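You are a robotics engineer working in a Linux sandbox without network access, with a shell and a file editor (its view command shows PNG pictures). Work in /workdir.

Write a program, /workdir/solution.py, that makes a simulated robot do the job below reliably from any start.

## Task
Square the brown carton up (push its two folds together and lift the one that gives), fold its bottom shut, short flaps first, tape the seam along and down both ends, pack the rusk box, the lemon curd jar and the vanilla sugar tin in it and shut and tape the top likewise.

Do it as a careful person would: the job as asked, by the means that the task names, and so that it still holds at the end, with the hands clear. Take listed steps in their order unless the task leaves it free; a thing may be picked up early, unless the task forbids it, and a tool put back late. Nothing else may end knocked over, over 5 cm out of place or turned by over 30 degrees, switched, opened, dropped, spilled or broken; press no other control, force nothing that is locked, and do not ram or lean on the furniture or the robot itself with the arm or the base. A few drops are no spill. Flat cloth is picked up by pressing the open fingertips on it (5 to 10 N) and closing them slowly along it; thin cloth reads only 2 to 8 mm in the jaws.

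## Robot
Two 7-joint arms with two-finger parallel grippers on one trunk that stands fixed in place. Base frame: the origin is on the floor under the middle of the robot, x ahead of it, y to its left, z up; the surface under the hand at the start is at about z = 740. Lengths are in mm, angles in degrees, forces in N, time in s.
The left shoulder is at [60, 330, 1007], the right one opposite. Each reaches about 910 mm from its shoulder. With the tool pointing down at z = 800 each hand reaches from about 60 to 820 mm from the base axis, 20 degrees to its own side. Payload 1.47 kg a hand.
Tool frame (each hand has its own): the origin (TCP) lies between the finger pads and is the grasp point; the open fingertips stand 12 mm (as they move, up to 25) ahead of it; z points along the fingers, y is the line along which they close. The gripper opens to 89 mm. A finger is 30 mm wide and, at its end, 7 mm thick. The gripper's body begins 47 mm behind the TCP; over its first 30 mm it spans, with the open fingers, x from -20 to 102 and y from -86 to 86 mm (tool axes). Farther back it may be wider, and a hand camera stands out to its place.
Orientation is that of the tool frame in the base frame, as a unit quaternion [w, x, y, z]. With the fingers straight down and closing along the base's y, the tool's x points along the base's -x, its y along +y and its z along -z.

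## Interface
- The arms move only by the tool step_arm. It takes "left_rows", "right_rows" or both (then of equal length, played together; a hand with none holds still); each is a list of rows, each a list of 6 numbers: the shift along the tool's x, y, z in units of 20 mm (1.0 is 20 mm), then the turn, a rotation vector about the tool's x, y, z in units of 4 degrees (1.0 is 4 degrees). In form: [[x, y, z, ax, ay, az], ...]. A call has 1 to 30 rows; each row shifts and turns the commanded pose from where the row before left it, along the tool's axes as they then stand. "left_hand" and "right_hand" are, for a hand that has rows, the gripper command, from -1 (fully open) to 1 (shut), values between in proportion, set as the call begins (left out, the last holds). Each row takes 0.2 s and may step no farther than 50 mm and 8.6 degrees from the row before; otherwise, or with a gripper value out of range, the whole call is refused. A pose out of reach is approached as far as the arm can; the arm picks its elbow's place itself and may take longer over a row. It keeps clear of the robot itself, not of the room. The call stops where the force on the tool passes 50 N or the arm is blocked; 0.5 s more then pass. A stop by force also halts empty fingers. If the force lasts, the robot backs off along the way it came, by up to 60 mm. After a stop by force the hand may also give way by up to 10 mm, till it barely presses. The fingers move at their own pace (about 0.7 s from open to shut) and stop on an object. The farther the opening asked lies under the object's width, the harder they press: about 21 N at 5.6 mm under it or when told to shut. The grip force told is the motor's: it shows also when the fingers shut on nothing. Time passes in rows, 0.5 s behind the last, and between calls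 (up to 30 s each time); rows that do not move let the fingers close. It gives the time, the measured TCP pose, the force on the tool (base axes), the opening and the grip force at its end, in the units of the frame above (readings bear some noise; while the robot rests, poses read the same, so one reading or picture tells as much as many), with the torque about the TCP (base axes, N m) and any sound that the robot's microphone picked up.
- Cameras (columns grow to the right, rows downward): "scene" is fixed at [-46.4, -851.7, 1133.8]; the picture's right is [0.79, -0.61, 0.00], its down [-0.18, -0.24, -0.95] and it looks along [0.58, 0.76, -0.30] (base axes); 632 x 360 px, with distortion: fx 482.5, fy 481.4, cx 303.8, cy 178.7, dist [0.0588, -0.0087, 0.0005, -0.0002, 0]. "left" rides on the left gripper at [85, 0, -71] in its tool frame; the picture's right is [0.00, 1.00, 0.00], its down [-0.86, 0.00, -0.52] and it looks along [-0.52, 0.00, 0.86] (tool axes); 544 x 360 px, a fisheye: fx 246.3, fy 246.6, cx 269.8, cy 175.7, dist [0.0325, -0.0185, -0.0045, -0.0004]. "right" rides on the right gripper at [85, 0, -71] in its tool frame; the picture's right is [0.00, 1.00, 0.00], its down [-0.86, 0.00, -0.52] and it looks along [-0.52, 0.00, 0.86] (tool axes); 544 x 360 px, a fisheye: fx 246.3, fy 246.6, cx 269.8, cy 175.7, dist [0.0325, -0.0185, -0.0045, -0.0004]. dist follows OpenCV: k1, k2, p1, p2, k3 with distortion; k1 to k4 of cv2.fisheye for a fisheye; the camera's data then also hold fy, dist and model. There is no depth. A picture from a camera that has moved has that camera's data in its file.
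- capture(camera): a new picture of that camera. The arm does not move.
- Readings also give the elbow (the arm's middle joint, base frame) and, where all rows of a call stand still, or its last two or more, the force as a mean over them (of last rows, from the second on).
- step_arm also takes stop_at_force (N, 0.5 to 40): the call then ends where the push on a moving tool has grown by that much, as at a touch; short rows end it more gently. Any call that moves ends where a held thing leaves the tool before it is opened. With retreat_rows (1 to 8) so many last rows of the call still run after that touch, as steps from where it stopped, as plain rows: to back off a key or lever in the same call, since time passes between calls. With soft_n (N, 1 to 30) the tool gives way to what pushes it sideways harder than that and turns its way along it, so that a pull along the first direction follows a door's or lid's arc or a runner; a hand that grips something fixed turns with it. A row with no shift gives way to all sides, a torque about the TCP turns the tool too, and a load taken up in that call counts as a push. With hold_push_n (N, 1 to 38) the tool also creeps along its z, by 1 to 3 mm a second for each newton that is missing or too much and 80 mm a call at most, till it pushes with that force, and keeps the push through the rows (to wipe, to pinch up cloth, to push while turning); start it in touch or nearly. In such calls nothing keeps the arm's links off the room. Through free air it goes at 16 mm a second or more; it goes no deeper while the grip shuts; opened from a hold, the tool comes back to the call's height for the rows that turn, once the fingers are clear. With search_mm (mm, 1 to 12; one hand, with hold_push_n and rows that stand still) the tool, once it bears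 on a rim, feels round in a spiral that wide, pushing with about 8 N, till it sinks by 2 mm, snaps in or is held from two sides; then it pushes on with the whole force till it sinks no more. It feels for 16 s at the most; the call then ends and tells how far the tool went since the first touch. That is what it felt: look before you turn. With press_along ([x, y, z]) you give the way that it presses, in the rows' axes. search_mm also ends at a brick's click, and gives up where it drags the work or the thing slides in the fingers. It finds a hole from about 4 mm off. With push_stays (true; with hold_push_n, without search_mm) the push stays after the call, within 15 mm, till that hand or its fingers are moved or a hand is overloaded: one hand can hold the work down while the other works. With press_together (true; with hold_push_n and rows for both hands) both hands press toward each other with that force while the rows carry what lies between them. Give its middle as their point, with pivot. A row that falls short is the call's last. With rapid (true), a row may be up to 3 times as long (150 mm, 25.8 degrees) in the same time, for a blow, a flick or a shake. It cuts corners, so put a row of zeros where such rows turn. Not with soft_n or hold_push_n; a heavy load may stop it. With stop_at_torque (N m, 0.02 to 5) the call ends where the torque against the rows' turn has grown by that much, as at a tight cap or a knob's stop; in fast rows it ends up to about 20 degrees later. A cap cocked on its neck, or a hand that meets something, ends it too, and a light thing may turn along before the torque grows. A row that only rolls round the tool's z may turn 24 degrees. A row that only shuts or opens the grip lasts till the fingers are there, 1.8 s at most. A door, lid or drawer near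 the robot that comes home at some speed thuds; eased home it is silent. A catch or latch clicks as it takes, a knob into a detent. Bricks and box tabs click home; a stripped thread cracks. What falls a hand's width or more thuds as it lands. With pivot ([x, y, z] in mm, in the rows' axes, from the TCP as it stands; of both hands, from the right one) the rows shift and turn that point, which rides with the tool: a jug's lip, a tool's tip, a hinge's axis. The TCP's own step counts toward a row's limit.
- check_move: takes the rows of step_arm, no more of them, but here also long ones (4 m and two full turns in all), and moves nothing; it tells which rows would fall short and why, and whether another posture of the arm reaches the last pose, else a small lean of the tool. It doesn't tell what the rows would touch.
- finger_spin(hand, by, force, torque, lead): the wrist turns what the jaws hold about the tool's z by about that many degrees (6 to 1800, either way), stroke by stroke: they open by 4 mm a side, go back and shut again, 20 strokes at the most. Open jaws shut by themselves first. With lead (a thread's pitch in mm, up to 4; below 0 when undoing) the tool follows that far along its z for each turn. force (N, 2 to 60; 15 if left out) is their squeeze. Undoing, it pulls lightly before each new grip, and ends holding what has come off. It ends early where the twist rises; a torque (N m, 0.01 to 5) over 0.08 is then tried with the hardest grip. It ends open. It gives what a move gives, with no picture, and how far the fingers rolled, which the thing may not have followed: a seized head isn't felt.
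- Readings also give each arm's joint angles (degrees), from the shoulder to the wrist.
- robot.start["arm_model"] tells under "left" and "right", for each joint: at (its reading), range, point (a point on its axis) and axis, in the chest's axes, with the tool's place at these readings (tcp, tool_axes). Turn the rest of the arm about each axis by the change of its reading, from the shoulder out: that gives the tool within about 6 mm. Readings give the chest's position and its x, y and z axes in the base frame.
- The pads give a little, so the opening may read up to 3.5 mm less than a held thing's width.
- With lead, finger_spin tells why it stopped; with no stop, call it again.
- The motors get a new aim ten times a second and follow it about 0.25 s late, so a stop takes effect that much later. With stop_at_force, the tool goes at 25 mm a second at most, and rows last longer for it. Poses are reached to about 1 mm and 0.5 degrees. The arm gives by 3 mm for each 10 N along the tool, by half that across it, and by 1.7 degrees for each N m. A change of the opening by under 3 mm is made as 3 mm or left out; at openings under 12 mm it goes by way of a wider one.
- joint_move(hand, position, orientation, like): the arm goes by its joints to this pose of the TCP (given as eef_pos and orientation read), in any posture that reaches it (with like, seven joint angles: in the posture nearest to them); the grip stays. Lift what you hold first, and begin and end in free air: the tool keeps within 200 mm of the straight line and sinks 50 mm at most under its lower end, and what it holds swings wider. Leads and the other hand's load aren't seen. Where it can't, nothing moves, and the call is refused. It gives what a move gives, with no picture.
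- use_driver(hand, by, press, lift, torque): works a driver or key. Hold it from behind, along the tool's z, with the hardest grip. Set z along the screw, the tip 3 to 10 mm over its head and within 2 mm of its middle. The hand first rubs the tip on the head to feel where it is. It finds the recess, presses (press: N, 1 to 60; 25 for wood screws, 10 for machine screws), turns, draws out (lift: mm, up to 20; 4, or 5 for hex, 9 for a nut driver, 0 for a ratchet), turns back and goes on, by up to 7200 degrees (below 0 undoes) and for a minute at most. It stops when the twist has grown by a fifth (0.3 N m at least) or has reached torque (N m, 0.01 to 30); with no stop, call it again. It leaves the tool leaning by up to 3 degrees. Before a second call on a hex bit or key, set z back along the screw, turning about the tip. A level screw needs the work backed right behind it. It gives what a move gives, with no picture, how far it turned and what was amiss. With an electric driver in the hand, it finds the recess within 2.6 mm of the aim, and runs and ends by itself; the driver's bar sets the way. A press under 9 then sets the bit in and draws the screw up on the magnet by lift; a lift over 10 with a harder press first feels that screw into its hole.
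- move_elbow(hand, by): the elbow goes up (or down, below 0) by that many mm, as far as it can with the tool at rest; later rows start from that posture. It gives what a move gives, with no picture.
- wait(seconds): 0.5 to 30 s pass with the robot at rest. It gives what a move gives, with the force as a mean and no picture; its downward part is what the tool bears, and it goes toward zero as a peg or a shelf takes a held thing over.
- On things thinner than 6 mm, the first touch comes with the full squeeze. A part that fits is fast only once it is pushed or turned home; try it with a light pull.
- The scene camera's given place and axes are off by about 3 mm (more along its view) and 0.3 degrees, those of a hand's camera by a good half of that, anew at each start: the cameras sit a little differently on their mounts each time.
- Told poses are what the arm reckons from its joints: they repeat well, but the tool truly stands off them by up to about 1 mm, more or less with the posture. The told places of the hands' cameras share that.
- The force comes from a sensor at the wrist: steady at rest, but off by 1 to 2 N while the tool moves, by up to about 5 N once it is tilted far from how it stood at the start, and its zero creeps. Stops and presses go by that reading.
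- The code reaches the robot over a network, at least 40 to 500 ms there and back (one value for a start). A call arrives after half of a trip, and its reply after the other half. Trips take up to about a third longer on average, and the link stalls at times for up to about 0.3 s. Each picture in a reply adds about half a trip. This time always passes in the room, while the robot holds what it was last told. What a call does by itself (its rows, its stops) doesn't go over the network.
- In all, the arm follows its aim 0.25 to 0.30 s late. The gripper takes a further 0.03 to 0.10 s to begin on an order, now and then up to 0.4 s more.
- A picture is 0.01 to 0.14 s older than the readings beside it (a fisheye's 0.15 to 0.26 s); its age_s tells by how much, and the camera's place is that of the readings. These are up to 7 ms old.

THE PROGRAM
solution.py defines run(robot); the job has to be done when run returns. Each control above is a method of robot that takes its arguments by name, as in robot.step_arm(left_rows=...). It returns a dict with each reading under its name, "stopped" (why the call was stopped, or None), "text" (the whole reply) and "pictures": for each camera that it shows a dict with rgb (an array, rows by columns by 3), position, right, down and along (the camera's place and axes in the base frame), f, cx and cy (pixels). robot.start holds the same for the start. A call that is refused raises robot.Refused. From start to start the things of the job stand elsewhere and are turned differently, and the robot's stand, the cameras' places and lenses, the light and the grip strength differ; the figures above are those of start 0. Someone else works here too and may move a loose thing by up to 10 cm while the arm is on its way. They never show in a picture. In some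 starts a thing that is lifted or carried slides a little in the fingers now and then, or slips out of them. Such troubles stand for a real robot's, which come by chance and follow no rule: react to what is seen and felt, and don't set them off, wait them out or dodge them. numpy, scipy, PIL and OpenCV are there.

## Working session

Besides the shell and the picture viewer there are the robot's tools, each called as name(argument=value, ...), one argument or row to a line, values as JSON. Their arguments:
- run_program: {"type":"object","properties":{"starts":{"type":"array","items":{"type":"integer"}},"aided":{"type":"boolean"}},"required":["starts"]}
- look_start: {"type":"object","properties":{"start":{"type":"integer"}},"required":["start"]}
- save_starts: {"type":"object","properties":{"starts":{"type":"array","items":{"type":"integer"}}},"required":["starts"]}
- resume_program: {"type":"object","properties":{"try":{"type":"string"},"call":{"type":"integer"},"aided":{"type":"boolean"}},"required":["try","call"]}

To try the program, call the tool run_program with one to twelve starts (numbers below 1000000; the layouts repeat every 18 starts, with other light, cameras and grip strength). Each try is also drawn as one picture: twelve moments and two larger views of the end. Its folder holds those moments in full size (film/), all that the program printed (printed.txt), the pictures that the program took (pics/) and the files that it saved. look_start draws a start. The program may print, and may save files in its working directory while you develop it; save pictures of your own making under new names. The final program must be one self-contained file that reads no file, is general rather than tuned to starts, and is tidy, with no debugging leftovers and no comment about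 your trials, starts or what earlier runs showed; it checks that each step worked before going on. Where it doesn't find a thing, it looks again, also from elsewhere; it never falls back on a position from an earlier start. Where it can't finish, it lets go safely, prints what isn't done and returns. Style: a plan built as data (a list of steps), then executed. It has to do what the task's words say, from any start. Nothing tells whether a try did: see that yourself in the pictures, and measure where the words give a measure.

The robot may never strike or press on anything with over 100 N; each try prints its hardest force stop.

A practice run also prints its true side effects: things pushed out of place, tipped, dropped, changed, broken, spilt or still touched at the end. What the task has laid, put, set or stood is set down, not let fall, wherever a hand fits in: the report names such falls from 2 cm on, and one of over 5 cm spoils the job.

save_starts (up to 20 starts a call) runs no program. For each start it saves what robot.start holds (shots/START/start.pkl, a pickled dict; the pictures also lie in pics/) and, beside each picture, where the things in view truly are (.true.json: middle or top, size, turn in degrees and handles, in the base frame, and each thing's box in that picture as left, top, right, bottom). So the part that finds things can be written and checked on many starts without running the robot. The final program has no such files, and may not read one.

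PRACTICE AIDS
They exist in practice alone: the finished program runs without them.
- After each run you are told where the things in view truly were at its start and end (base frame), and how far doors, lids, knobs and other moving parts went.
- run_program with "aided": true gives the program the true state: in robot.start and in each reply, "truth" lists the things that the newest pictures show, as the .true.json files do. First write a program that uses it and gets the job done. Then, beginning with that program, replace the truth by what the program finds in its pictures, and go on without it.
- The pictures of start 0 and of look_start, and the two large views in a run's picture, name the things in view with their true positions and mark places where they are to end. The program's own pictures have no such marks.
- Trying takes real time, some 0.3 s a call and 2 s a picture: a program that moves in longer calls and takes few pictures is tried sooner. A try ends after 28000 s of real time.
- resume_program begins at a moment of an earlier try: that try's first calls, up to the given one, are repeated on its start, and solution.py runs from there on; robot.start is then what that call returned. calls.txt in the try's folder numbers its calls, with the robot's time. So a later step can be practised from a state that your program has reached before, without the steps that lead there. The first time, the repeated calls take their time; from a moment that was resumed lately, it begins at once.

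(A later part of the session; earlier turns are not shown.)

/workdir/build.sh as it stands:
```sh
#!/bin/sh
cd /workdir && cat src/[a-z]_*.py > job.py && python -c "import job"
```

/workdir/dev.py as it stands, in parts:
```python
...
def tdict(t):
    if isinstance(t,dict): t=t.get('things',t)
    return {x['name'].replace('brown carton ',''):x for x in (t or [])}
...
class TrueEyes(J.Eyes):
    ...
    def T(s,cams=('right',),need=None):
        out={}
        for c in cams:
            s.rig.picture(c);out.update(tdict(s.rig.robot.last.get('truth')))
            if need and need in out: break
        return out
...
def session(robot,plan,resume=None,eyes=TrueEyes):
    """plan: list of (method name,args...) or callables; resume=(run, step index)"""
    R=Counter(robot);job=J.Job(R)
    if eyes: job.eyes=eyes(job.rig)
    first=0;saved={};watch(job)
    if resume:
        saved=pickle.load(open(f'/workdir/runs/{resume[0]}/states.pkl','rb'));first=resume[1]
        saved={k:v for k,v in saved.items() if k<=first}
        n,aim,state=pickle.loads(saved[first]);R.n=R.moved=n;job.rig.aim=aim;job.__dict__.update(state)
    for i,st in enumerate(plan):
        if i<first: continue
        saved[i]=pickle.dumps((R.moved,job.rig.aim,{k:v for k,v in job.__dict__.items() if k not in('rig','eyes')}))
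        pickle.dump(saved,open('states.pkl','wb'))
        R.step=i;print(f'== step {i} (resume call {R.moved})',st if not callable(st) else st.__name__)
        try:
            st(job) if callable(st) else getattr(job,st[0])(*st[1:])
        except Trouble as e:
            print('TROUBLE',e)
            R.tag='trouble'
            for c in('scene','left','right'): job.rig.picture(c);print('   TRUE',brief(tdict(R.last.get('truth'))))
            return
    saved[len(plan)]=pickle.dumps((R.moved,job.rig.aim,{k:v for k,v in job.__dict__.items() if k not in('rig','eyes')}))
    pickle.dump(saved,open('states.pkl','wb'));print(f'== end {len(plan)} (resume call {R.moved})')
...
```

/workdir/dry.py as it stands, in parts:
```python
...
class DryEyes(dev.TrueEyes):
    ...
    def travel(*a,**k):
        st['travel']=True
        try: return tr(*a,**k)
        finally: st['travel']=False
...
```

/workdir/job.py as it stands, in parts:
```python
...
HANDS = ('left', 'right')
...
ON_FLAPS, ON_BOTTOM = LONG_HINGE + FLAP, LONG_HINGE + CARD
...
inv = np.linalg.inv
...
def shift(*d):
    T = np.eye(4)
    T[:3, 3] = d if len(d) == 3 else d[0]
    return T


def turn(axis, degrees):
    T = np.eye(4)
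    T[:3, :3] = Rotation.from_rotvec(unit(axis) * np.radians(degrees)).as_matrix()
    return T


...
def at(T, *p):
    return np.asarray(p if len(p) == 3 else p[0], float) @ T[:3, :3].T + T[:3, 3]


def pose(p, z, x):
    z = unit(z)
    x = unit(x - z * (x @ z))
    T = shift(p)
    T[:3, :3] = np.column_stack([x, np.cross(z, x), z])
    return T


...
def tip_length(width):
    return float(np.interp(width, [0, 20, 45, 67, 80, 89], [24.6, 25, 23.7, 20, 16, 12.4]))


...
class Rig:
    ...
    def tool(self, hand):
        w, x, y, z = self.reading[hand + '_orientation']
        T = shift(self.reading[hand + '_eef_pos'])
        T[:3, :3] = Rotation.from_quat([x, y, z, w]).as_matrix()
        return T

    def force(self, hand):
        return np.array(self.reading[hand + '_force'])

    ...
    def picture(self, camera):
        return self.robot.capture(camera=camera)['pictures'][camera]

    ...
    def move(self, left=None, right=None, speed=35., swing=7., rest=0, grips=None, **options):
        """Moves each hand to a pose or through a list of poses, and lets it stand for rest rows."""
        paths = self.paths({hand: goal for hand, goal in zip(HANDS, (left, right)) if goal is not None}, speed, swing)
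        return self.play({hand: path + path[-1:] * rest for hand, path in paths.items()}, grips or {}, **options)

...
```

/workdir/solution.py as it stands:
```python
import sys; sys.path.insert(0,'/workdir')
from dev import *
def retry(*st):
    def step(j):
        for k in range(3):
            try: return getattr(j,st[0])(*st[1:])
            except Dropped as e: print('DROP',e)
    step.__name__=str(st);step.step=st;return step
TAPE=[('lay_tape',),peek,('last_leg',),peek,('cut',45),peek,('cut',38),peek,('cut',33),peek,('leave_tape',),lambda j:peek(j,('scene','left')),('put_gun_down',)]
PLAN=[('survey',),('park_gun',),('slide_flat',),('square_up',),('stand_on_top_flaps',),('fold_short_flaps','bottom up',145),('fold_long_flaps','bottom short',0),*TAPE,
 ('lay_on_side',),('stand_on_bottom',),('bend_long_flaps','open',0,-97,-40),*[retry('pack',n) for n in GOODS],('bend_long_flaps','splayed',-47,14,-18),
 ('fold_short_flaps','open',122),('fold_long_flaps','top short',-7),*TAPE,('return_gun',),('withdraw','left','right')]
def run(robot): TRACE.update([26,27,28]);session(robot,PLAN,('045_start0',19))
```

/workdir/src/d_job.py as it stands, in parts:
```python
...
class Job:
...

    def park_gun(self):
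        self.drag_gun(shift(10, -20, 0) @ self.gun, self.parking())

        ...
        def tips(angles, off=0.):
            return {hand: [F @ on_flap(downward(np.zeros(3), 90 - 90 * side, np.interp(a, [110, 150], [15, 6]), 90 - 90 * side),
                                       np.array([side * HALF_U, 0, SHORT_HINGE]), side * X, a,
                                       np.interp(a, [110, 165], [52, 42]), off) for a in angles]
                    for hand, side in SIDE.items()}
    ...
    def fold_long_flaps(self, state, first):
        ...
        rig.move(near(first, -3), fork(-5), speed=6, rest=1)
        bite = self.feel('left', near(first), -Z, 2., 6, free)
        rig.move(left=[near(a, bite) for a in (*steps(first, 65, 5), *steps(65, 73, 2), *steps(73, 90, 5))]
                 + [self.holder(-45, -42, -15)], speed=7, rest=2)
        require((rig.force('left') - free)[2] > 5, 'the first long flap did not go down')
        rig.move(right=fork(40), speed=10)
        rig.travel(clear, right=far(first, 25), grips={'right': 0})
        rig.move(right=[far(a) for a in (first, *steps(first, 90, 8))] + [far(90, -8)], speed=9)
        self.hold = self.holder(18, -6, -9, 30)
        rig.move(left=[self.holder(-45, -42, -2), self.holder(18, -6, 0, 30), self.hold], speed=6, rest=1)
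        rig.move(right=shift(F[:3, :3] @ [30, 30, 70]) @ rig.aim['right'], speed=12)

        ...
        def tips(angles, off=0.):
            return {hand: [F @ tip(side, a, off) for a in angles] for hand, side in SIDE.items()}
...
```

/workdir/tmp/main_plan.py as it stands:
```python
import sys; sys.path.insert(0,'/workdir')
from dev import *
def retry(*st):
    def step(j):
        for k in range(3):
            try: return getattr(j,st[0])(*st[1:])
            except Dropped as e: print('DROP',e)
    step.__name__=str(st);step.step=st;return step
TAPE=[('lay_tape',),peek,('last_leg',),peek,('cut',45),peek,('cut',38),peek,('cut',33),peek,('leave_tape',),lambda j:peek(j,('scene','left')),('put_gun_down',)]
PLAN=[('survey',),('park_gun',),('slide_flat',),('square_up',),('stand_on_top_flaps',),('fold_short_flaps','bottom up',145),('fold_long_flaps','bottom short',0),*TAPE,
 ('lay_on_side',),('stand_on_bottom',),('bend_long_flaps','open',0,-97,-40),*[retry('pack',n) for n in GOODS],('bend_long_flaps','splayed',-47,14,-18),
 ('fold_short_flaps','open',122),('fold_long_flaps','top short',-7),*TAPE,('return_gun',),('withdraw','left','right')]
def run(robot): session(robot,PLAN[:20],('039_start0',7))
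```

```bash
cd /workdir; sed -i 's/self.hold = self.holder(18, -6, -9, 30)/self.hold = self.holder(35, -6, -9, 30)/; s/self.holder(18, -6, 0, 30)/self.holder(35, -6, 0, 30)/' src/d_job.py; ./build.sh; sed -n 651,655p job.py; python dry.py 0 | grep -v "j7\|table\|rusk"
```

```text
            return {hand: [F @ tip(side, a, off) for a in angles] for hand, side in SIDE.items()}
        start = tips([first], 9 if peak < first else 22)
        rig.travel(F[2, 3] + ON_FLAPS + 45, start['left'][0], start['right'][0], grips={'left': 0, 'right': 0})
        rig.move(**tips([first, *steps(first, peak, 8), *[peak] * SET_ROWS, *steps(peak, last, 10)]), speed=9)
        rig.move(**{hand: raised(rig.aim[hand], 70) for hand in HANDS}, speed=20)
0 [ 425. -185.] 625s | 
7 lay_tape | arms | lay_tape:671 1 [(149, 0)]
7 lay_tape | arms | lay_tape:673 1 [(136, 0)]
7 lay_tape | arms | lay_tape:677 1 [(142, 0)]
7 lay_tape | arms | lay_tape:678 1 [(144, 0)]
22 bend_long_flaps open 0 -97 -40 | hands | bend_long_flaps:653 1 [(2, 0)]
```

```bash
cd /workdir; python - <<'E'
s=open('src/d_job.py').read()
s=s.replace("""        start = tips([first], 9 if peak < first else 22)
        rig.travel(F[2, 3] + ON_FLAPS + 45, start['left'][0], start['right'][0], grips={'left': 0, 'right': 0})
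""","""        start = tips([first], 9 if peak < first else 22)
        for hand in ('right', 'left'):
            rig.travel(F[2, 3] + ON_FLAPS + 45, **{hand: start[hand][0]}, grips={hand: 0})
""")
open('src/d_job.py','w').write(s)
s=open('dev.py').read()
s=s.replace("print('TROUBLE',e)\n","print('TROUBLE',e,'|',job.rig.reading['text'][:300].replace('\\n',' '))\n")
open('dev.py','w').write(s)
s=open('tmp/main_plan.py').read()
s=s.replace("def run(robot): session(robot,PLAN[:20],('039_start0',7))","def run(robot): session(robot,PLAN)")
s=s.replace("TAPE=[('lay_tape',),peek,('last_leg',),peek,('cut',45),peek,('cut',38),peek,('cut',33),peek,('leave_tape',),","TAPE=[('lay_tape',),('last_leg',),peek,('cut',38),('cut',33),('leave_tape',),")
open('tmp/main_plan.py','w').write(s);open('solution.py','w').write(s)
E
./build.sh; python dry.py 0 2 6 | grep -v "j7\|table\|rusk"
```

```text
0 [ 425. -185.] 630s | 2 [ 425. -262.] 628s | 6 [ 425. -170.] 642s | 
7 lay_tape | arms | lay_tape:672 2 [(133, 2), (149, 0)]
7 lay_tape | arms | lay_tape:674 3 [(119, 2), (136, 0), (140, 6)]
7 lay_tape | arms | lay_tape:678 3 [(124, 2), (142, 0), (146, 6)]
7 lay_tape | arms | lay_tape:679 3 [(126, 2), (144, 0), (148, 6)]
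7 lay_tape | arms | lay_tape:681 1 [(137, 2)]
16 stand_on_bottom | right near | roll:556 1 [(-4, 6)]
```

run_program(
  starts=[3,16,6],
  aided=true,
)

```text
start 3: the program ran to its end; ended at 67 s after 26 calls; force stops 1, the hardest at 56 N; side effects: carton right is still touched; carton left is still touched; picture: runs/050_start3/film.png
truly, at the start (base frame, mm): brown carton middle [421.0, -54.0, 742.0], turned -94.0 degrees; rusk box middle [457.0, 310.0, 770.0], turned -50.0 degrees; brown carton inside top [376.0, -51.0, 818.0], turned -94.0 degrees; lemon curd jar middle [379.0, 264.0, 772.0], turned -53.0 degrees; vanilla sugar tin middle [319.0, 193.0, 770.0], turned -53.0 degrees; brown carton back wall middle [411.0, -204.0, 751.0], turned to 178.0 degrees (shut 90.0, open 0.0); brown carton back top flap middle [499.0, -209.0, 751.0], turned to 0.0 degrees (shut 90.0, open 0.0); brown carton front top flap middle [509.0, -60.0, 742.0], turned to 0.0 degrees (shut 90.0, open 0.0); brown carton left wall middle [423.0, -19.0, 748.0], turned to 2.0 degrees (shut 90.0, open 0.0); brown carton left top flap middle [508.0, -25.0, 748.0], turned to 0.0 degrees (shut 90.0, open 0.0); brown carton back bottom flap middle [322.0, -198.0, 751.0], turned to 0.0 degrees (shut 90.0, open 0.0); gift board middle [385.0, 256.0, 745.0], turned -53.0 degrees; brown carton front bottom flap middle [332.0, -48.0, 742.0], turned to 0.0 degrees (shut 90.0, open 0.0); brown carton left bottom flap middle [338.0, -13.0, 748.0], turned to 0.0 degrees (shut 90.0, open 0.0); red tape gun middle [416.0, -454.0, 769.0], turned 15.0 degrees; carton leaflet middle [736.0, 146.0, 873.0], turned -97.0 degrees
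truly, at the end (base frame, mm): brown carton middle [454.0, -97.0, 782.0], turned -90.0 degrees; brown carton inside top [409.0, -69.0, 853.0], turned -90.0 degrees; lemon curd jar middle [379.0, 264.0, 772.0], turned -53.0 degrees; vanilla sugar tin middle [319.0, 193.0, 770.0], turned -53.0 degrees; brown carton left wall middle [454.0, -62.0, 775.0], turned to 2.1 degrees (shut 90.0, open 0.0); brown carton left top flap middle [539.0, -62.0, 775.0], turned to 0.0 degrees (shut 90.0, open 0.0); brown carton left bottom flap middle [369.0, -62.0, 775.0], turned to 0.0 degrees (shut 90.0, open 0.0); brown carton back wall middle [454.0, -233.0, 845.0], turned to 177.9 degrees (shut 90.0, open 0.0); brown carton front top flap middle [543.0, -97.0, 782.0], turned to 0.0 degrees (shut 90.0, open 0.0); brown carton front bottom flap middle [365.0, -97.0, 782.0], turned to 0.2 degrees (shut 90.0, open 0.0); brown carton back top flap middle [543.0, -233.0, 845.0], turned to 0.0 degrees (shut 90.0, open 0.0); brown carton back bottom flap middle [365.0, -233.0, 845.0], turned to 0.0 degrees (shut 90.0, open 0.0); gift board middle [385.0, 256.0, 745.0], turned -53.0 degrees; carton leaflet middle [736.0, 146.0, 873.0], turned -97.0 degrees; red tape gun middle [699.0, -472.0, 769.0], turned 5.0 degrees; checked napkin middle [525.0, -694.0, 758.0], its own corners [[562.0, -661.0, 741.0], [621.0, -752.0, 741.0], [537.0, -791.0, 741.0], [395.0, -585.0, 741.0]], 28% lying open
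truly, parts that move: brown carton back wall turns from 90 (shut) to 0 (open) degrees: 178 at the start, 177.9 to 178 on the way, 177.9 at the end; brown carton back top flap turns from 90 (shut) to 0 (open) degrees: 0 at the start, 0 to 0 on the way, 0 at the end; brown carton front top flap turns from 90 (shut) to 0 (open) degrees: 0 at the start, 0 to 0 on the way, 0 at the end; brown carton left wall turns from 90 (shut) to 0 (open) degrees: 2 at the start, 2 to 2.1 on the way, 2.1 at the end; brown carton left top flap turns from 90 (shut) to 0 (open) degrees: 0 at the start, 0 to 0 on the way, 0 at the end; brown carton back bottom flap turns from 90 (shut) to 0 (open) degrees: 0 at the start, 0 to 0 on the way, 0 at the end; brown carton front bottom flap turns from 90 (shut) to 0 (open) degrees: 0 at the start, 0 to 0.2 on the way, 0.2 at the end; brown carton left bottom flap turns from 90 (shut) to 0 (open) degrees: 0 at the start, 0 to 0 on the way, 0 at the end
[ 0. 0.4 -0.2] w45 q[ 4 38 -25 90 18 56 -32] 
== step 2 (resume call 9) ('slide_flat',)
  #10 t29 step15 r:[ 420 -129 1000] F[0. 0.2 0. ] w45 q[ 38 -12 -8 124 -2 68 31] 
  #12 t34 step15 l:[426 14 792] F[-0.8 0.2 -0.5] w0 q[ 16 16 22 134 29 23 6] r:[ 406 -259 794] F[-0.2 -0.1 0.2] w0 q[ 32 -2 -21 152 -1 30 16] 
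  #13 t36 step6 l:[426 14 772] F[-5.5 4.2 14. ] w0 q[ 16 20 22 134 30 19 4] r:[ 407 -258 776] F[-9.3 -2.6 25.8] w0 q[ 33 2 -21 153 1 26 15] 
  #14 t39 step15 l:[452 -66 773] F[-0.7 -3.6 9. ] w0 q[ 27 28 17 121 24 19 19] r:[ 455 -337 776] F[ 0. -7.8 17.8] w0 q[ 24 8 -24 145 6 27 -6] 
  #15 t41 step4 l:[451 -61 824] F[-0.3 -0.1 -0.6] w0 q[ 27 21 15 121 22 27 22] r:[ 450 -334 825] F[0. 0.1 0.1] w0 q[ 24 -1 -25 145 -1 36 0] 
  #16 t43 step5 l:[450 69 923] F[-0.2 0.1 -0.5] w0 q[ 16 -3 11 131 26 45 10] 
  #17 t45 step9 r:[ 453 -203 1000] F[-0.1 -0.2 0.1] w0 q[ 33 -12 -14 124 -4 68 21] 
== step 3 (resume call 17) ('square_up',)
  #19 t50 step17 l:[451 7 764] F[-0.2 0. -0.5] w60 q[ 29 24 9 124 2 28 126] r:[ 449 -409 764] F[-0.4 0.3 0.6] w60 q[ 29 12 -36 145 -12 24 -85] 
  #20 t54 step16 l:[452 -4 763] F[-3.4 29. 10.2] w62 q[ 31 26 8 121 1 31 128] r:[ 449 -402 765] F[ -0.9 -26.2 0.3] w60 q[ 30 12 -36 145 -14 24 -82] 
  #21 t60 step24 l:[452 -2 763] F[ 0.8 14.8 4.5] w61 q[ 31 26 9 122 1 30 127] r:[ 450 -399 802] F[ -0.6 -18.8 1.7] w60 q[ 30 4 -36 145 -14 32 -84] 
  #22 t63 step10 l:[451 5 762] F[ 0.2 10.9 2.9] w61 q[ 30 25 9 123 2 29 126] r:[ 451 -388 835] F[ -0.4 -13.3 2.1] w60 q[ 29 -2 -36 143 -9 38 -90] 
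  #23 t66 step28 l:[454 24 762] F[-0.9 1.6 0.6] w60 q[ 27 23 9 126 4 27 123] r:[ 455 -353 897] F[ 0.3 -2.3 0.8] w60 q[ 30 -10 -32 139 -9 50 -86] stopped in row 12 (right hand): the force on the tool passed its limit at 56 N (the readin
TROUBLE stopped in row 12 (right hand): the force on the tool passed its limit at 56 N (the readings are from after the stop); the commanded pose is now the measured one | clock: 65.8 left_eef_pos: [454.1, 23.9, 762.5] left_orientation: [0.041, 0.703, 0.708, -0.041] left_force: [-0.9, 1.6, 0.6] left_ft_torque: [-0.04, -0.03, -0.02] left_width: 60.5 left_finger_force: 0.8 left_joint angles: [27.1, 23.3, 9.4, 125.9, 3.6, 27.2, 122.8] left_elbow: [202.0, 247.8, 1256.1] r
   TRUE [454.0, -97.0, 782.0] -90.0 21 bBf=0 btf=0 bw=178 fBf=0 ftf=0 lBf=0 ltf=0 lw=2
   TRUE [454.0, -97.0, 782.0] -90.0 21 bBf=0 btf=0 bw=178 fBf=0 ftf=0 lBf=0 ltf=0 lw=2
   TRUE [454.0, -97.0, 782.0] -90.0 21 bBf=0 btf=0 bw=178 fBf=0 ftf=0 lBf=0 ltf=0 lw=2

start 16: the program ran to its end; ended at 97 s after 32 calls; force stops 0; side effects: carton right is still touched; carton left is still touched; picture: runs/050_start16/film.png
truly, at the start (base frame, mm): brown carton middle [458.0, -285.0, 742.0], turned -92.0 degrees; rusk box middle [511.0, -62.0, 770.0], turned -149.0 degrees; brown carton inside top [413.0, -284.0, 818.0], turned -92.0 degrees; lemon curd jar middle [478.0, 22.0, 772.0], turned -152.0 degrees; vanilla sugar tin middle [418.0, 93.0, 770.0], turned -152.0 degrees; brown carton back wall middle [452.0, -435.0, 751.0], turned to 178.0 degrees (shut 90.0, open 0.0); brown carton back bottom flap middle [364.0, -432.0, 751.0], turned to 0.0 degrees (shut 90.0, open 0.0); brown carton right wall middle [451.0, -470.0, 744.0], turned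 to 2.0 degrees (shut 90.0, open 0.0); brown carton right bottom flap middle [366.0, -467.0, 744.0], turned to -0.0 degrees (shut 90.0, open 0.0); brown carton back top flap middle [541.0, -438.0, 751.0], turned to 0.0 degrees (shut 90.0, open 0.0); brown carton right top flap middle [536.0, -473.0, 744.0], turned to -0.0 degrees (shut 90.0, open 0.0); brown carton front bottom flap middle [369.0, -282.0, 742.0], turned to 0.0 degrees (shut 90.0, open 0.0); gift board middle [469.0, 18.0, 745.0], turned -152.0 degrees; red tape gun middle [464.0, -637.0, 769.0], turned 12.0 degrees; brown carton left wall middle [459.0, -250.0, 748.0], turned to 2.0 degrees (shut 90.0, open 0.0); brown carton left bottom flap middle [374.0, -247.0, 748.0], turned to 0.0 degrees (shut 90.0, open 0.0)
truly, at the end (base frame, mm): brown carton middle [451.0, -322.0, 746.0], turned -90.0 degrees; rusk box middle [511.0, -62.0, 770.0], turned -149.0 degrees; vanilla sugar tin middle [418.0, 93.0, 770.0], turned -152.0 degrees; brown carton left wall middle [452.0, -212.0, 819.0], turned to 86.0 degrees (shut 90.0, open 0.0); brown carton right wall middle [451.0, -436.0, 827.0], turned to 86.0 degrees (shut 90.0, open 0.0); brown carton left top flap middle [537.0, -213.0, 819.0], turned to 0.0 degrees (shut 90.0, open 0.0); brown carton left bottom flap middle [367.0, -212.0, 819.0], turned to 0.0 degrees (shut 90.0, open 0.0); brown carton right top flap middle [536.0, -436.0, 827.0], turned to -0.0 degrees (shut 90.0, open 0.0); brown carton right bottom flap middle [366.0, -436.0, 827.0], turned to -0.0 degrees (shut 90.0, open 0.0); brown carton back wall middle [451.0, -326.0, 900.0], turned to 94.0 degrees (shut 90.0, open 0.0); brown carton back top flap middle [540.0, -327.0,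 900.0], turned to 0.0 degrees (shut 90.0, open 0.0); brown carton back bottom flap middle [363.0, -326.0, 900.0], turned to 0.0 degrees (shut 90.0, open 0.0); brown carton front top flap middle [540.0, -323.0, 746.0], turned to 0.1 degrees (shut 90.0, open 0.0); brown carton front bottom flap middle [363.0, -322.0, 746.0], turned to 0.1 degrees (shut 90.0, open 0.0); gift board middle [469.0, 18.0, 745.0], turned -152.0 degrees; red tape gun middle [699.0, -658.0, 769.0], turned 5.0 degrees
truly, parts that move: brown carton back wall turns from 90 (shut) to 0 (open) degrees: 178 at the start, 93.8 to 178 on the way, 94 at the end; brown carton back bottom flap turns from 90 (shut) to 0 (open) degrees: 0 at the start, 0 to 0 on the way, 0 at the end; brown carton right wall turns from 90 (shut) to 0 (open) degrees: 2 at the start, 2 to 86.2 on the way, 86 at the end; brown carton right bottom flap turns from 90 (shut) to 0 (open) degrees: -0 at the start, -0 to -0 on the way, -0 at the end; brown carton back top flap turns from 90 (shut) to 0 (open) degrees: 0 at the start, 0 to 0 on the way, 0 at the end; brown carton right top flap turns from 90 (shut) to 0 (open) degrees: -0 at the start, -0 to -0 on the way, -0 at the end; brown carton front bottom flap turns from 90 (shut) to 0 (open) degrees: 0 at the start, 0 to 0.1 on the way, 0.1 at the end; brown carton left wall turns from 90 (shut) to 0 (open) degrees: 2 at the start, 2 to 86.2 on the way, 86 at the end
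23 925] F[0. 0. 0.1] w0 q[ 19 20 29 107 6 42 41] 
  #17 t48 step9 r:[ 455 -397 999] F[ 0.1 -0.2 -0.2] w0 q[-37 -16 25 126 7 68 -15] 
== step 3 (resume call 17) ('square_up',)
  #19 t54 step17 l:[ 452 -188 765] F[ 0.2 -0.3 0.5] w60 q[ 48 46 4 86 1 44 141] r:[ 452 -603 764] F[ 0.1 -0.7 0.3] w60 q[-41 20 7 131 -29 26 -98] 
  #20 t58 step16 l:[ 455 -201 763] F[-3.8 25.9 9.8] w62 q[ 50 49 4 80 0 48 142] r:[ 449 -598 769] F[ 1. -24.1 0.3] w60 q[-39 18 6 133 -32 25 -94] 
  #21 t64 step24 l:[ 454 -198 763] F[-0.1 1.3 0.9] w60 q[ 49 48 4 81 0 47 141] r:[ 450 -594 803] F[ 0.1 -1.5 -0.5] w60 q[ -42 13 10 133 -22 30 -103] stopped in row 24 (left hand): the held thing left the tool; the commanded pose is now the
  #22 t65 step1 l:[ 454 -198 763] F[-0.7 14.5 4.1] w60 q[ 49 48 4 82 0 46 141] r:[ 452 -594 804] F[ 1. -17.5 1.5] w60 q[ -42 13 10 133 -21 30 -104] 
  #23 t68 step10 l:[ 451 -194 762] F[-0.3 4.1 0.9] w60 q[ 49 47 4 84 1 44 141] r:[ 452 -579 834] F[ 0.3 -5.6 0.6] w60 q[ -45 9 14 131 -9 38 -114] 
  #24 t75 step28 l:[ 451 -192 771] F[-0.2 1. -1.2] w60 q[ 41 42 12 97 8 28 132] r:[ 451 -471 906] F[ 0.3 -1.6 0. ] w60 q[ -40 -6 20 134 3 52 -112] 
  #25 t81 step28 l:[ 450 -197 763] F[-0.1 0. 0.1] w60 q[ 50 47 4 84 1 44 141] r:[ 451 -595 788] F[0.3 0. 0. ] w60 q[ -45 17 11 128 -6 35 -120] 
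  #26 t84 step10 r:[ 450 -619 795] F[-1.6 2.6 -0.9] w60 q[ -66 58 20 74 20 99 -143] 
  #27 t86 step5 l:[ 450 -197 763] F[ 0.2 -0.1 0. ] w60 q[ 50 47 4 84 1 44 141] r:[ 452 -594 793] F[-1.5 2.6 -0.9] w60 q[ -66 54 21 81 21 94 -144] 
  #28 t93 step30 l:[ 452 -192 769] F[ 0.2 0.9 -0.3] w60 q[ 44 43 8 94 6 33 135] r:[ 451 -490 906] F[-0.4 0.5 -0.5] w60 q[ -61 10 27 118 23 73 -134] 
  #29 t96 step8 l:[ 452 -188 770] F[-0.3 8.5 -0.4] w60 q[ 40 41 12 98 10 27 130] r:[ 451 -459 912] F[ 0.2 -7.5 0.4] w60 q[ -55 -4 31 130 16 60 -124] 
TROUBLE the fingers lost the fold of the carton | clock: 95.6 left_eef_pos: [452.3, -187.5, 769.7] left_orientation: [0.117, 0.696, 0.699, -0.115] left_force: [-0.3, 8.5, -0.4] left_mean force: [-0.43, 8.32, -0.31] left_ft_torque: [-0.71, -0.07, -0.05] left_width: 60.1 left_finger_force: 0.0 left_joint angles: [40.2, 41.4, 12.0, 98.3, 9.7, 26.9, 13
   TRUE [451.0, -322.0, 746.0] -90.0 2 bBf=0 btf=0 bw=94 fBf=0 ftf=0 lBf=0 ltf=0 lw=86 rBf=-0 rtf=-0 rw=86
   TRUE [451.0, -322.0, 746.0] -90.0 2 bBf=0 btf=0 bw=94 fBf=0 ftf=0 lBf=0 ltf=0 lw=86 rBf=-0 rtf=-0 rw=86
   TRUE [451.0, -322.0, 746.0] -90.0 2 bBf=0 btf=0 bw=94 fBf=0 ftf=0 lBf=0 ltf=0 lw=86 rBf=-0 rtf=-0 rw=86

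start 6: the program ran to its end; ended at 68 s after 28 calls; force stops 1, the hardest at 54 N; side effects: carton right is still touched; carton left is still touched; picture: runs/050_start6/film.png
truly, at the start (base frame, mm): brown carton middle [435.0, -2.0, 742.0], turned -81.0 degrees; rusk box middle [429.0, 245.0, 770.0], turned 96.0 degrees; brown carton inside top [391.0, -9.0, 818.0], turned -81.0 degrees; lemon curd jar middle [519.0, 239.0, 772.0], turned 93.0 degrees; vanilla sugar tin middle [608.0, 263.0, 770.0], turned 93.0 degrees; gift board middle [519.0, 249.0, 745.0], turned 93.0 degrees; brown carton left bottom flap middle [346.0, 20.0, 748.0], turned to 0.0 degrees (shut 90.0, open 0.0); brown carton front bottom flap middle [347.0, -15.0, 742.0], turned to 0.0 degrees (shut 90.0, open 0.0); brown carton left wall middle [430.0, 33.0, 748.0], turned to 2.0 degrees (shut 90.0, open 0.0); brown carton back bottom flap middle [370.0, -163.0, 751.0], turned to 0.0 degrees (shut 90.0, open 0.0); brown carton back wall middle [458.0, -150.0, 751.0], turned to 178.0 degrees (shut 90.0, open 0.0); brown carton left top flap middle [514.0, 46.0, 748.0], turned to 0.0 degrees (shut 90.0, open 0.0); brown carton front top flap middle [523.0, 12.0, 742.0], turned to 0.0 degrees (shut 90.0, open 0.0); brown carton back top flap middle [546.0, -137.0, 751.0], turned to 0.0 degrees (shut 90.0, open 0.0)
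truly, at the end (base frame, mm): brown carton middle [458.0, -95.0, 782.0], turned -91.0 degrees; rusk box middle [429.0, 245.0, 770.0], turned 96.0 degrees; brown carton inside top [413.0, -67.0, 853.0], turned -91.0 degrees; lemon curd jar middle [519.0, 239.0, 772.0], turned 93.0 degrees; vanilla sugar tin middle [608.0, 263.0, 770.0], turned 93.0 degrees; brown carton left wall middle [458.0, -60.0, 775.0], turned to 2.1 degrees (shut 90.0, open 0.0); brown carton left top flap middle [543.0, -61.0, 775.0], turned to 0.0 degrees (shut 90.0, open 0.0); brown carton left bottom flap middle [373.0, -59.0, 775.0], turned to 0.0 degrees (shut 90.0, open 0.0); brown carton back wall middle [456.0, -231.0, 845.0], turned to 177.9 degrees (shut 90.0, open 0.0); brown carton front top flap middle [547.0, -96.0, 782.0], turned to 0.0 degrees (shut 90.0, open 0.0); brown carton front bottom flap middle [369.0, -94.0, 782.0], turned to 0.1 degrees (shut 90.0, open 0.0); brown carton back bottom flap middle [367.0, -230.0, 845.0], turned to 0.0 degrees (shut 90.0, open 0.0); brown carton back top flap middle [545.0, -232.0, 845.0], turned to 0.0 degrees (shut 90.0, open 0.0); gift board middle [519.0, 249.0, 745.0], turned 93.0 degrees; red tape gun middle [700.0, -445.0, 769.0], turned 5.0 degrees; carton leaflet middle [819.0, 148.0, 873.0], turned -103.0 degrees
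truly, parts that move: brown carton left bottom flap turns from 90 (shut) to 0 (open) degrees: 0 at the start, 0 to 0 on the way, 0 at the end; brown carton front bottom flap turns from 90 (shut) to 0 (open) degrees: 0 at the start, 0 to 0.1 on the way, 0.1 at the end; brown carton left wall turns from 90 (shut) to 0 (open) degrees: 2 at the start, 2 to 2.1 on the way, 2.1 at the end; brown carton back bottom flap turns from 90 (shut) to 0 (open) degrees: 0 at the start, 0 to 0 on the way, 0 at the end; brown carton back wall turns from 90 (shut) to 0 (open) degrees: 178 at the start, 177.9 to 178 on the way, 177.9 at the end; brown carton left top flap turns from 90 (shut) to 0 (open) degrees: 0 at the start, 0 to 0 on the way, 0 at the end; brown carton front top flap turns from 90 (shut) to 0 (open) degrees: 0 at the start, 0 to 0 on the way, 0 at the end; brown carton back top flap turns from 90 (shut) to 0 (open) degrees: 0 at the start, 0 to 0 on the way, 0 at the end
r:[ 647 -467 832] F[-0.1 -0.1 -0.3] w45 q[ -3 34 -12 93 9 53 -24] 
== step 2 (resume call 11) ('slide_flat',)
  #12 t30 step15 r:[ 450 -77 1000] F[-0.2 -0.1 0. ] w45 q[ 26 -2 7 114 0 68 33] 
  #14 t35 step15 l:[426 65 793] F[0.1 0.3 0. ] w0 q[ -6 12 39 143 26 16 16] r:[ 467 -206 795] F[ 0.1 0.1 -0.2] w0 q[ 18 9 -1 138 0 33 8] 
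  #15 t37 step6 l:[424 66 772] F[-5.2 3.6 16.8] w0 q[ -5 17 38 143 26 11 15] r:[ 468 -204 777] F[-8.2 -3.4 22.4] w0 q[ 18 12 -1 138 0 29 8] 
  #16 t42 step20 l:[452 -65 773] F[ 0.1 -2.5 10.1] w0 q[ 17 30 26 122 12 17 27] r:[ 456 -338 776] F[-1. -6.4 18.4] w0 q[ 7 8 -8 145 2 26 -2] 
  #17 t43 step4 l:[450 -61 823] F[ 0.4 0. -0.4] w0 q[ 16 22 26 122 14 25 28] r:[ 450 -334 824] F[-0.2 -0.1 -0.5] w0 q[ 7 -1 -8 145 0 36 0] 
  #18 t45 step5 l:[449 70 924] F[0.3 0.4 0. ] w0 q[ 1 -3 26 131 28 45 9] 
  #19 t48 step9 r:[ 454 -204 999] F[0. 0. 0.3] w0 q[ 14 -12 4 125 1 67 17] 
== step 3 (resume call 19) ('square_up',)
  #21 t52 step17 l:[454 9 764] F[ 0.5 -0.5 -0.2] w60 q[ 17 26 21 124 -8 29 131] r:[ 446 -406 765] F[0. 0. 0.4] w60 q[ 8 10 -16 145 -22 26 -76] 
  #22 t56 step16 l:[457 -2 763] F[-3.6 28.1 10.6] w62 q[ 20 28 19 120 -9 32 134] r:[ 447 -400 765] F[ -0.2 -24.9 0.4] w60 q[ 9 10 -15 145 -23 26 -74] 
  #23 t62 step24 l:[457 -1 763] F[-0.3 14.8 5.1] w61 q[ 19 27 20 121 -8 31 133] r:[ 448 -396 801] F[ 0.4 -18.5 1.6] w60 q[ 8 4 -14 145 -18 32 -80] 
  #24 t64 step10 l:[456 6 762] F[0. 9.9 3.2] w60 q[ 18 27 20 122 -8 30 132] r:[ 448 -386 834] F[ -0.2 -12.5 1.7] w60 q[ 7 -2 -14 144 -8 38 -89] 
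  #25 t67 step28 l:[460 26 762] F[0.1 3. 0.6] w60 q[ 16 25 20 125 -6 28 129] r:[ 453 -350 897] F[ 0.3 -2.2 0.4] w60 q[ 9 -9 -11 139 -4 50 -89] stopped in row 12 (right hand): the force on the tool passed its limit at 54 N (the readin
TROUBLE stopped in row 12 (right hand): the force on the tool passed its limit at 54 N (the readings are from after the stop); the commanded pose is now the measured one | clock: 67.2 left_eef_pos: [459.8, 25.7, 762.3] left_orientation: [0.039, 0.709, 0.703, -0.04] left_force: [0.1, 3.0, 0.6] left_ft_torque: [0.0, -0.08, -0.12] left_width: 60.0 left_finger_force: 0.6 left_joint angles: [15.6, 25.1, 20.0, 124.8, -6.4, 28.2, 128.7] left_elbow: [218.1, 267.1, 1250.9] rig
   TRUE [458.0, -95.0, 782.0] -91.0 21 bBf=0 btf=0 bw=178 fBf=0 ftf=0 lBf=0 ltf=0 lw=2
   TRUE [458.0, -95.0, 782.0] -91.0 21 bBf=0 btf=0 bw=178 fBf=0 ftf=0 lBf=0 ltf=0 lw=2
   TRUE [458.0, -95.0, 782.0] -91.0 21 bBf=0 btf=0 bw=178 fBf=0 ftf=0 lBf=0 ltf=0 lw=2
```

```bash
cd /workdir
cat > solution.py <<'E'
import sys; sys.path.insert(0,'/workdir')
from dev import *
def probe(j):
    rig,C=j.rig,j.flat;tip=tip_length(60)
    def L(u,z,lean): return C@shift(u,0,z)@turn(Y,-lean)@pose([-15,0,tip],-Z,-X)
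    def R(u,z,lean): return C@shift(u,0,z)@turn(Y,lean)@pose([15,0,tip],-Z,-X)
    def edge(h): return at(inv(C)@rig.tool(h),*((-15,0,tip) if h=='left' else (15,0,tip)))
    def low(h): return at(inv(C)@rig.tool(h),[[a,b,tip] for a in(-15,15) for b in(-33,33)])[:,2].min()
    def ang():
        rig.robot.tag='sq';rig.picture('scene');T=tdict(rig.robot.last.get('truth'))
        k=[180-T['back wall']['now']] if 'back wall' in T else [T[n]['now'] for n in('left wall','right wall') if n in T]
        return f"th={k[0]:.1f} tilt={T['brown carton']['tilt']}" if k and 'brown carton' in T else '?'
    rig.travel(860,L(-125,12,3),R(275,12,3),grips={'left':60,'right':60},speed=30)
    cal={}
    for h,f,u in(('left',L,-125),('right',R,275)):
        rig.move(**{h:f(u,6,3)},rest=1);f0=rig.force(h);rig.move(**{h:f(u,-3,3)},speed=2,rest=2);cal[h]=low(h);print('CAL',h,round(cal[h],2),rig.force(h)-f0)
        rig.move(**{h:f(u,12,3)})
    for zl,ll,zr,lr,push in [(4.1,6,1.5,-12,16),(4.1,6,1.5,-12,23),(2.8,4,1.5,-12,16),(2.8,4,8.5,10,16),(2.8,4,7,10,16),(2.8,4,10,10,16),(2.8,4,8.5,10,23),(2.8,4,5,10,16),(1.5,2,8.5,10,16)]:
        l=lambda d:L(-110+d,zl+cal['left'],ll)
        r=lambda d,up=0:R(260-d*.75+(-2 if lr<0 else 0)*-1,zr+up+cal['right'],lr)
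        rig.move(l(-6),r(-8),speed=8,rest=1);e=[edge(h) for h in HANDS]
        rig.move(l(push*1.25),r(push),speed=2,rest=1)
        out=f"V {zl,ll,zr,lr,push} free z {e[0][2]:.1f} {e[1][2]:.1f} | F {rig.force('left')} {rig.force('right')} z {edge('left')[2]:.1f} {edge('right')[2]:.1f}"
        rig.move(right=r(push,14),speed=2,rest=1);out+=f" | up F {rig.force('left')} {rig.force('right')} z {edge('left')[2]:.1f} {edge('right')[2]:.1f} "+ang()
        print(out)
        rig.move(right=r(push),speed=4);rig.move(l(-6),r(-8),speed=4)
PLAN=[('survey',),('park_gun',),('slide_flat',),probe]
def run(robot): session(robot,PLAN)
E
```

```text
(no output)
```

run_program(
  starts=[3],
  aided=true,
)

```text
start 3: the program ran to its end; ended at 173 s after 89 calls; force stops 0; side effects: none; picture: runs/051_start3/film.png
truly, at the start (base frame, mm): brown carton middle [421.0, -54.0, 742.0], turned -94.0 degrees; rusk box middle [457.0, 310.0, 770.0], turned -50.0 degrees; brown carton inside top [376.0, -51.0, 818.0], turned -94.0 degrees; lemon curd jar middle [379.0, 264.0, 772.0], turned -53.0 degrees; vanilla sugar tin middle [319.0, 193.0, 770.0], turned -53.0 degrees; brown carton back wall middle [411.0, -204.0, 751.0], turned to 178.0 degrees (shut 90.0, open 0.0); brown carton back top flap middle [499.0, -209.0, 751.0], turned to 0.0 degrees (shut 90.0, open 0.0); brown carton front top flap middle [509.0, -60.0, 742.0], turned to 0.0 degrees (shut 90.0, open 0.0); brown carton left wall middle [423.0, -19.0, 748.0], turned to 2.0 degrees (shut 90.0, open 0.0); brown carton left top flap middle [508.0, -25.0, 748.0], turned to 0.0 degrees (shut 90.0, open 0.0); brown carton back bottom flap middle [322.0, -198.0, 751.0], turned to 0.0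 degrees (shut 90.0, open 0.0); gift board middle [385.0, 256.0, 745.0], turned -53.0 degrees; brown carton front bottom flap middle [332.0, -48.0, 742.0], turned to 0.0 degrees (shut 90.0, open 0.0); brown carton left bottom flap middle [338.0, -13.0, 748.0], turned to 0.0 degrees (shut 90.0, open 0.0); red tape gun middle [416.0, -454.0, 769.0], turned 15.0 degrees; carton leaflet middle [736.0, 146.0, 873.0], turned -97.0 degrees
truly, at the end (base frame, mm): brown carton middle [446.0, -131.0, 742.0], turned -90.0 degrees; rusk box middle [457.0, 310.0, 770.0], turned -50.0 degrees; brown carton inside top [402.0, -131.0, 818.0], turned -90.0 degrees; lemon curd jar middle [379.0, 264.0, 772.0], turned -53.0 degrees; vanilla sugar tin middle [319.0, 193.0, 770.0], turned -53.0 degrees; brown carton left wall middle [446.0, -96.0, 748.0], turned to 2.0 degrees (shut 90.0, open 0.0); brown carton left top flap middle [531.0, -96.0, 748.0], turned to 0.0 degrees (shut 90.0, open 0.0); brown carton left bottom flap middle [361.0, -96.0, 748.0], turned to 0.0 degrees (shut 90.0, open 0.0); brown carton back wall middle [446.0, -281.0, 751.0], turned to 178.0 degrees (shut 90.0, open 0.0); brown carton back top flap middle [535.0, -281.0, 751.0], turned to 0.0 degrees (shut 90.0, open 0.0); brown carton front top flap middle [535.0, -131.0, 742.0], turned to 0.0 degrees (shut 90.0, open 0.0); brown carton back bottom flap middle [358.0, -281.0, 751.0], turned to 0.0 degrees (shut 90.0, open 0.0); brown carton front bottom flap middle [357.0, -131.0, 742.0], turned to 0.1 degrees (shut 90.0, open 0.0); gift board middle [385.0, 256.0, 745.0], turned -53.0 degrees; red tape gun middle [699.0, -474.0, 769.0], turned 5.0 degrees; checked napkin middle [525.0, -694.0, 758.0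], its own corners [[562.0, -661.0, 741.0], [621.0, -752.0, 741.0], [537.0, -791.0, 741.0], [395.0, -585.0, 741.0]], 28% lying open
truly, parts that move: brown carton back wall turns from 90 (shut) to 0 (open) degrees: 178 at the start, 171.4 to 178 on the way, 178 at the end; brown carton back top flap turns from 90 (shut) to 0 (open) degrees: 0 at the start, 0 to 0 on the way, 0 at the end; brown carton front top flap turns from 90 (shut) to 0 (open) degrees: 0 at the start, 0 to 0 on the way, 0 at the end; brown carton left wall turns from 90 (shut) to 0 (open) degrees: 2 at the start, 2 to 8.6 on the way, 2 at the end; brown carton left top flap turns from 90 (shut) to 0 (open) degrees: 0 at the start, 0 to 0 on the way, 0 at the end; brown carton back bottom flap turns from 90 (shut) to 0 (open) degrees: 0 at the start, 0 to 0 on the way, 0 at the end; brown carton front bottom flap turns from 90 (shut) to 0 (open) degrees: 0 at the start, 0 to 0.1 on the way, 0.1 at the end; brown carton left bottom flap turns from 90 (shut) to 0 (open) degrees: 0 at the start, 0 to 0 on the way, 0 at the end
6 step4 r:[ 451 -411 769] F[ -0.6 -35.3 1.8] w61 q[ 18 13 -32 141 28 33 -127] 
  #74 t148 step9 l:[449 1 762] F[-0.6 0. -0.8] w60 q[ 32 25 7 122 0 31 128] r:[ 450 -411 766] F[ 0. -0.3 0.3] w60 q[ 16 13 -30 140 30 34 -130] stopped in row 9 (left hand): the held thing left the tool; the commanded pose is now the 
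  #75 t149 step2 l:[450 3 762] F[-0.8 0.2 -0.4] w60 q[ 32 25 7 122 0 30 128] r:[ 450 -414 765] F[-0.1 -0.1 0.2] w60 q[ 16 14 -30 140 30 34 -130] 
  #76 t150 step2 l:[450 3 762] F[-0.8 0.3 -0.5] w60 q[ 32 25 7 122 0 30 128] r:[ 450 -415 763] F[-1.1 0.9 3.4] w60 q[ 16 14 -30 140 31 34 -131] 
  #77 t154 step14 l:[453 -7 762] F[-2.8 26. 8. ] w61 q[ 34 27 6 119 -1 33 130] r:[ 450 -410 764] F[ 0.3 -25.2 -0.3] w60 q[ 17 14 -30 141 29 33 -128] 
  #78 t156 step8 r:[ 450 -409 778] F[ 0.2 -23.4 0.3] w60 q[ 18 11 -31 141 26 35 -125] 
V (2.8, 4, 5, 10, 16) free z 1.9 4.8 | F [-2.8 26.   8. ] [  0.3 -25.2  -0.3] z 1.6 5.4 | up F [-2.5 25.9  8.2] [  0.2 -23.4   0.3] z 1.6 19.9 th=2.0 tilt=2
  #80 t158 step4 r:[ 450 -410 765] F[ 0.4 -25. 0.1] w61 q[ 17 13 -30 141 29 33 -128] 
  #81 t160 step7 l:[450 0 763] F[-0.3 0. -0.3] w60 q[ 33 25 7 122 1 31 128] r:[ 450 -412 763] F[0. 0.1 1. ] w60 q[ 15 14 -29 140 31 34 -130] stopped in row 7 (left hand): the held thing left the tool; the commanded pose is now the 
  #82 t161 step2 l:[450 3 762] F[-0.4 0. -0.6] w60 q[ 32 25 7 122 1 30 128] r:[ 450 -414 763] F[-0.2 1.2 3. ] w60 q[ 15 14 -29 140 31 34 -130] 
  #83 t162 step2 l:[451 2 762] F[-0.5 0.4 -0.4] w60 q[ 34 26 5 120 -2 33 130] r:[ 450 -414 766] F[ 0.2 -0.3 0.1] w60 q[ 15 14 -30 140 30 34 -130] 
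  #84 t166 step14 l:[453 -8 761] F[-4.3 27.4 10.7] w62 q[ 36 28 5 117 -2 36 132] r:[ 450 -410 768] F[ 0.3 -24.3 0.2] w60 q[ 17 13 -30 141 28 33 -127] 
  #85 t168 step8 r:[ 451 -409 783] F[ 0.5 -22. 1.6] w60 q[ 17 10 -31 141 25 35 -124] 
V (1.5, 2, 8.5, 10, 16) free z 1.2 7.5 | F [-4.3 27.4 10.7] [  0.3 -24.3   0.2] z 0.1 9.3 | up F [-3.5 26.6 10.3] [  0.5 -22.    1.6] z 0.1 24.2 th=8.4 tilt=0
  #87 t170 step4 r:[ 452 -410 769] F[ 0. -24.6 1.1] w60 q[ 16 13 -30 141 28 33 -127] 
  #88 t172 step7 l:[450 0 762] F[-0.5 -1.4 0.8] w60 q[ 35 26 5 120 -1 33 130] r:[ 450 -414 766] F[ 0.3 -0.5 0.2] w60 q[ 14 13 -29 140 30 34 -129] stopped in row 7 (left hand): the held thing left the tool; the commanded pose is now the 
  #89 t173 step1 l:[450 2 762] F[-0.7 -0.1 -0.3] w60 q[ 35 26 5 121 -1 33 130] r:[ 450 -414 766] F[ 0.2 -0.5 0.2] w60 q[ 14 13 -29 140 30 34 -129] 
== end 4 (resume call 89)
```

```bash
cd /workdir; grep "^V\|^CAL\|TROUBLE" runs/051_start3/printed.txt | cut -c1-260
```

```text
CAL left -0.67 [-1.8  1.4  7.5]
CAL right -0.9 [-2.8  1.6 10.5]
V (4.1, 6, 1.5, -12, 16) free z 3.8 0.5 | F [-3.7 28.2  8.9] [ -0.6 -27.5   1.4] z 2.8 0.1 | up F [-3.2 28.   9. ] [ -0.3 -24.7   1.2] z 2.8 14.6 th=2.0 tilt=2
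V (4.1, 6, 1.5, -12, 23) free z 3.6 0.8 | F [-5.1 40.  13.4] [  0.1 -37.4   1. ] z 2.2 0.8 | up F [-4.3 39.6 12.7] [ -0.6 -35.5   3.2] z 2.2 15.6 th=7.6 tilt=0
V (2.8, 4, 1.5, -12, 16) free z 2.0 -0.0 | F [-4.1 28.2  9.5] [ -0.3 -25.9   1.2] z 1.5 0.1 | up F [-3.3 27.7  9.2] [ -0.4 -25.4   2.2] z 1.5 14.5 th=7.6 tilt=0
V (2.8, 4, 8.5, 10, 16) free z 2.1 7.5 | F [-2.7 26.7  8.6] [ -0.2 -23.8   0.3] z 1.8 10.4 | up F [-1.8 26.1  8.4] [ -0.2 -21.8   1.7] z 1.8 24.4 th=8.6 tilt=0
V (2.8, 4, 7, 10, 16) free z 2.2 6.2 | F [-2.8 27.3  8.1] [ -0.3 -24.1   0.3] z 1.6 7.9 | up F [-2.2 26.7  8.2] [ -0.7 -23.5   1.7] z 1.6 21.8 th=8.1 tilt=0
V (2.8, 4, 10, 10, 16) free z 2.1 9.1 | F [-3.1 26.8  9.9] [ -0.4 -23.7   0.4] z 1.4 10.9 | up F [-2.4 26.1  9.5] [ -0.6 -22.5   1.9] z 1.3 25.8 th=8.5 tilt=0
V (2.8, 4, 8.5, 10, 23) free z 2.1 7.7 | F [-4.7 37.6 12.4] [ -0.4 -34.4   1.4] z 1.3 9.6 | up F [-4.2 36.8 12.2] [ -0.9 -32.6   3.5] z 1.3 24.9 th=8.6 tilt=0
V (2.8, 4, 5, 10, 16) free z 1.9 4.8 | F [-2.8 26.   8. ] [  0.3 -25.2  -0.3] z 1.6 5.4 | up F [-2.5 25.9  8.2] [  0.2 -23.4   0.3] z 1.6 19.9 th=2.0 tilt=2
V (1.5, 2, 8.5, 10, 16) free z 1.2 7.5 | F [-4.3 27.4 10.7] [  0.3 -24.3   0.2] z 0.1 9.3 | up F [-3.5 26.6 10.3] [  0.5 -22.    1.6] z 0.1 24.2 th=8.4 tilt=0
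```

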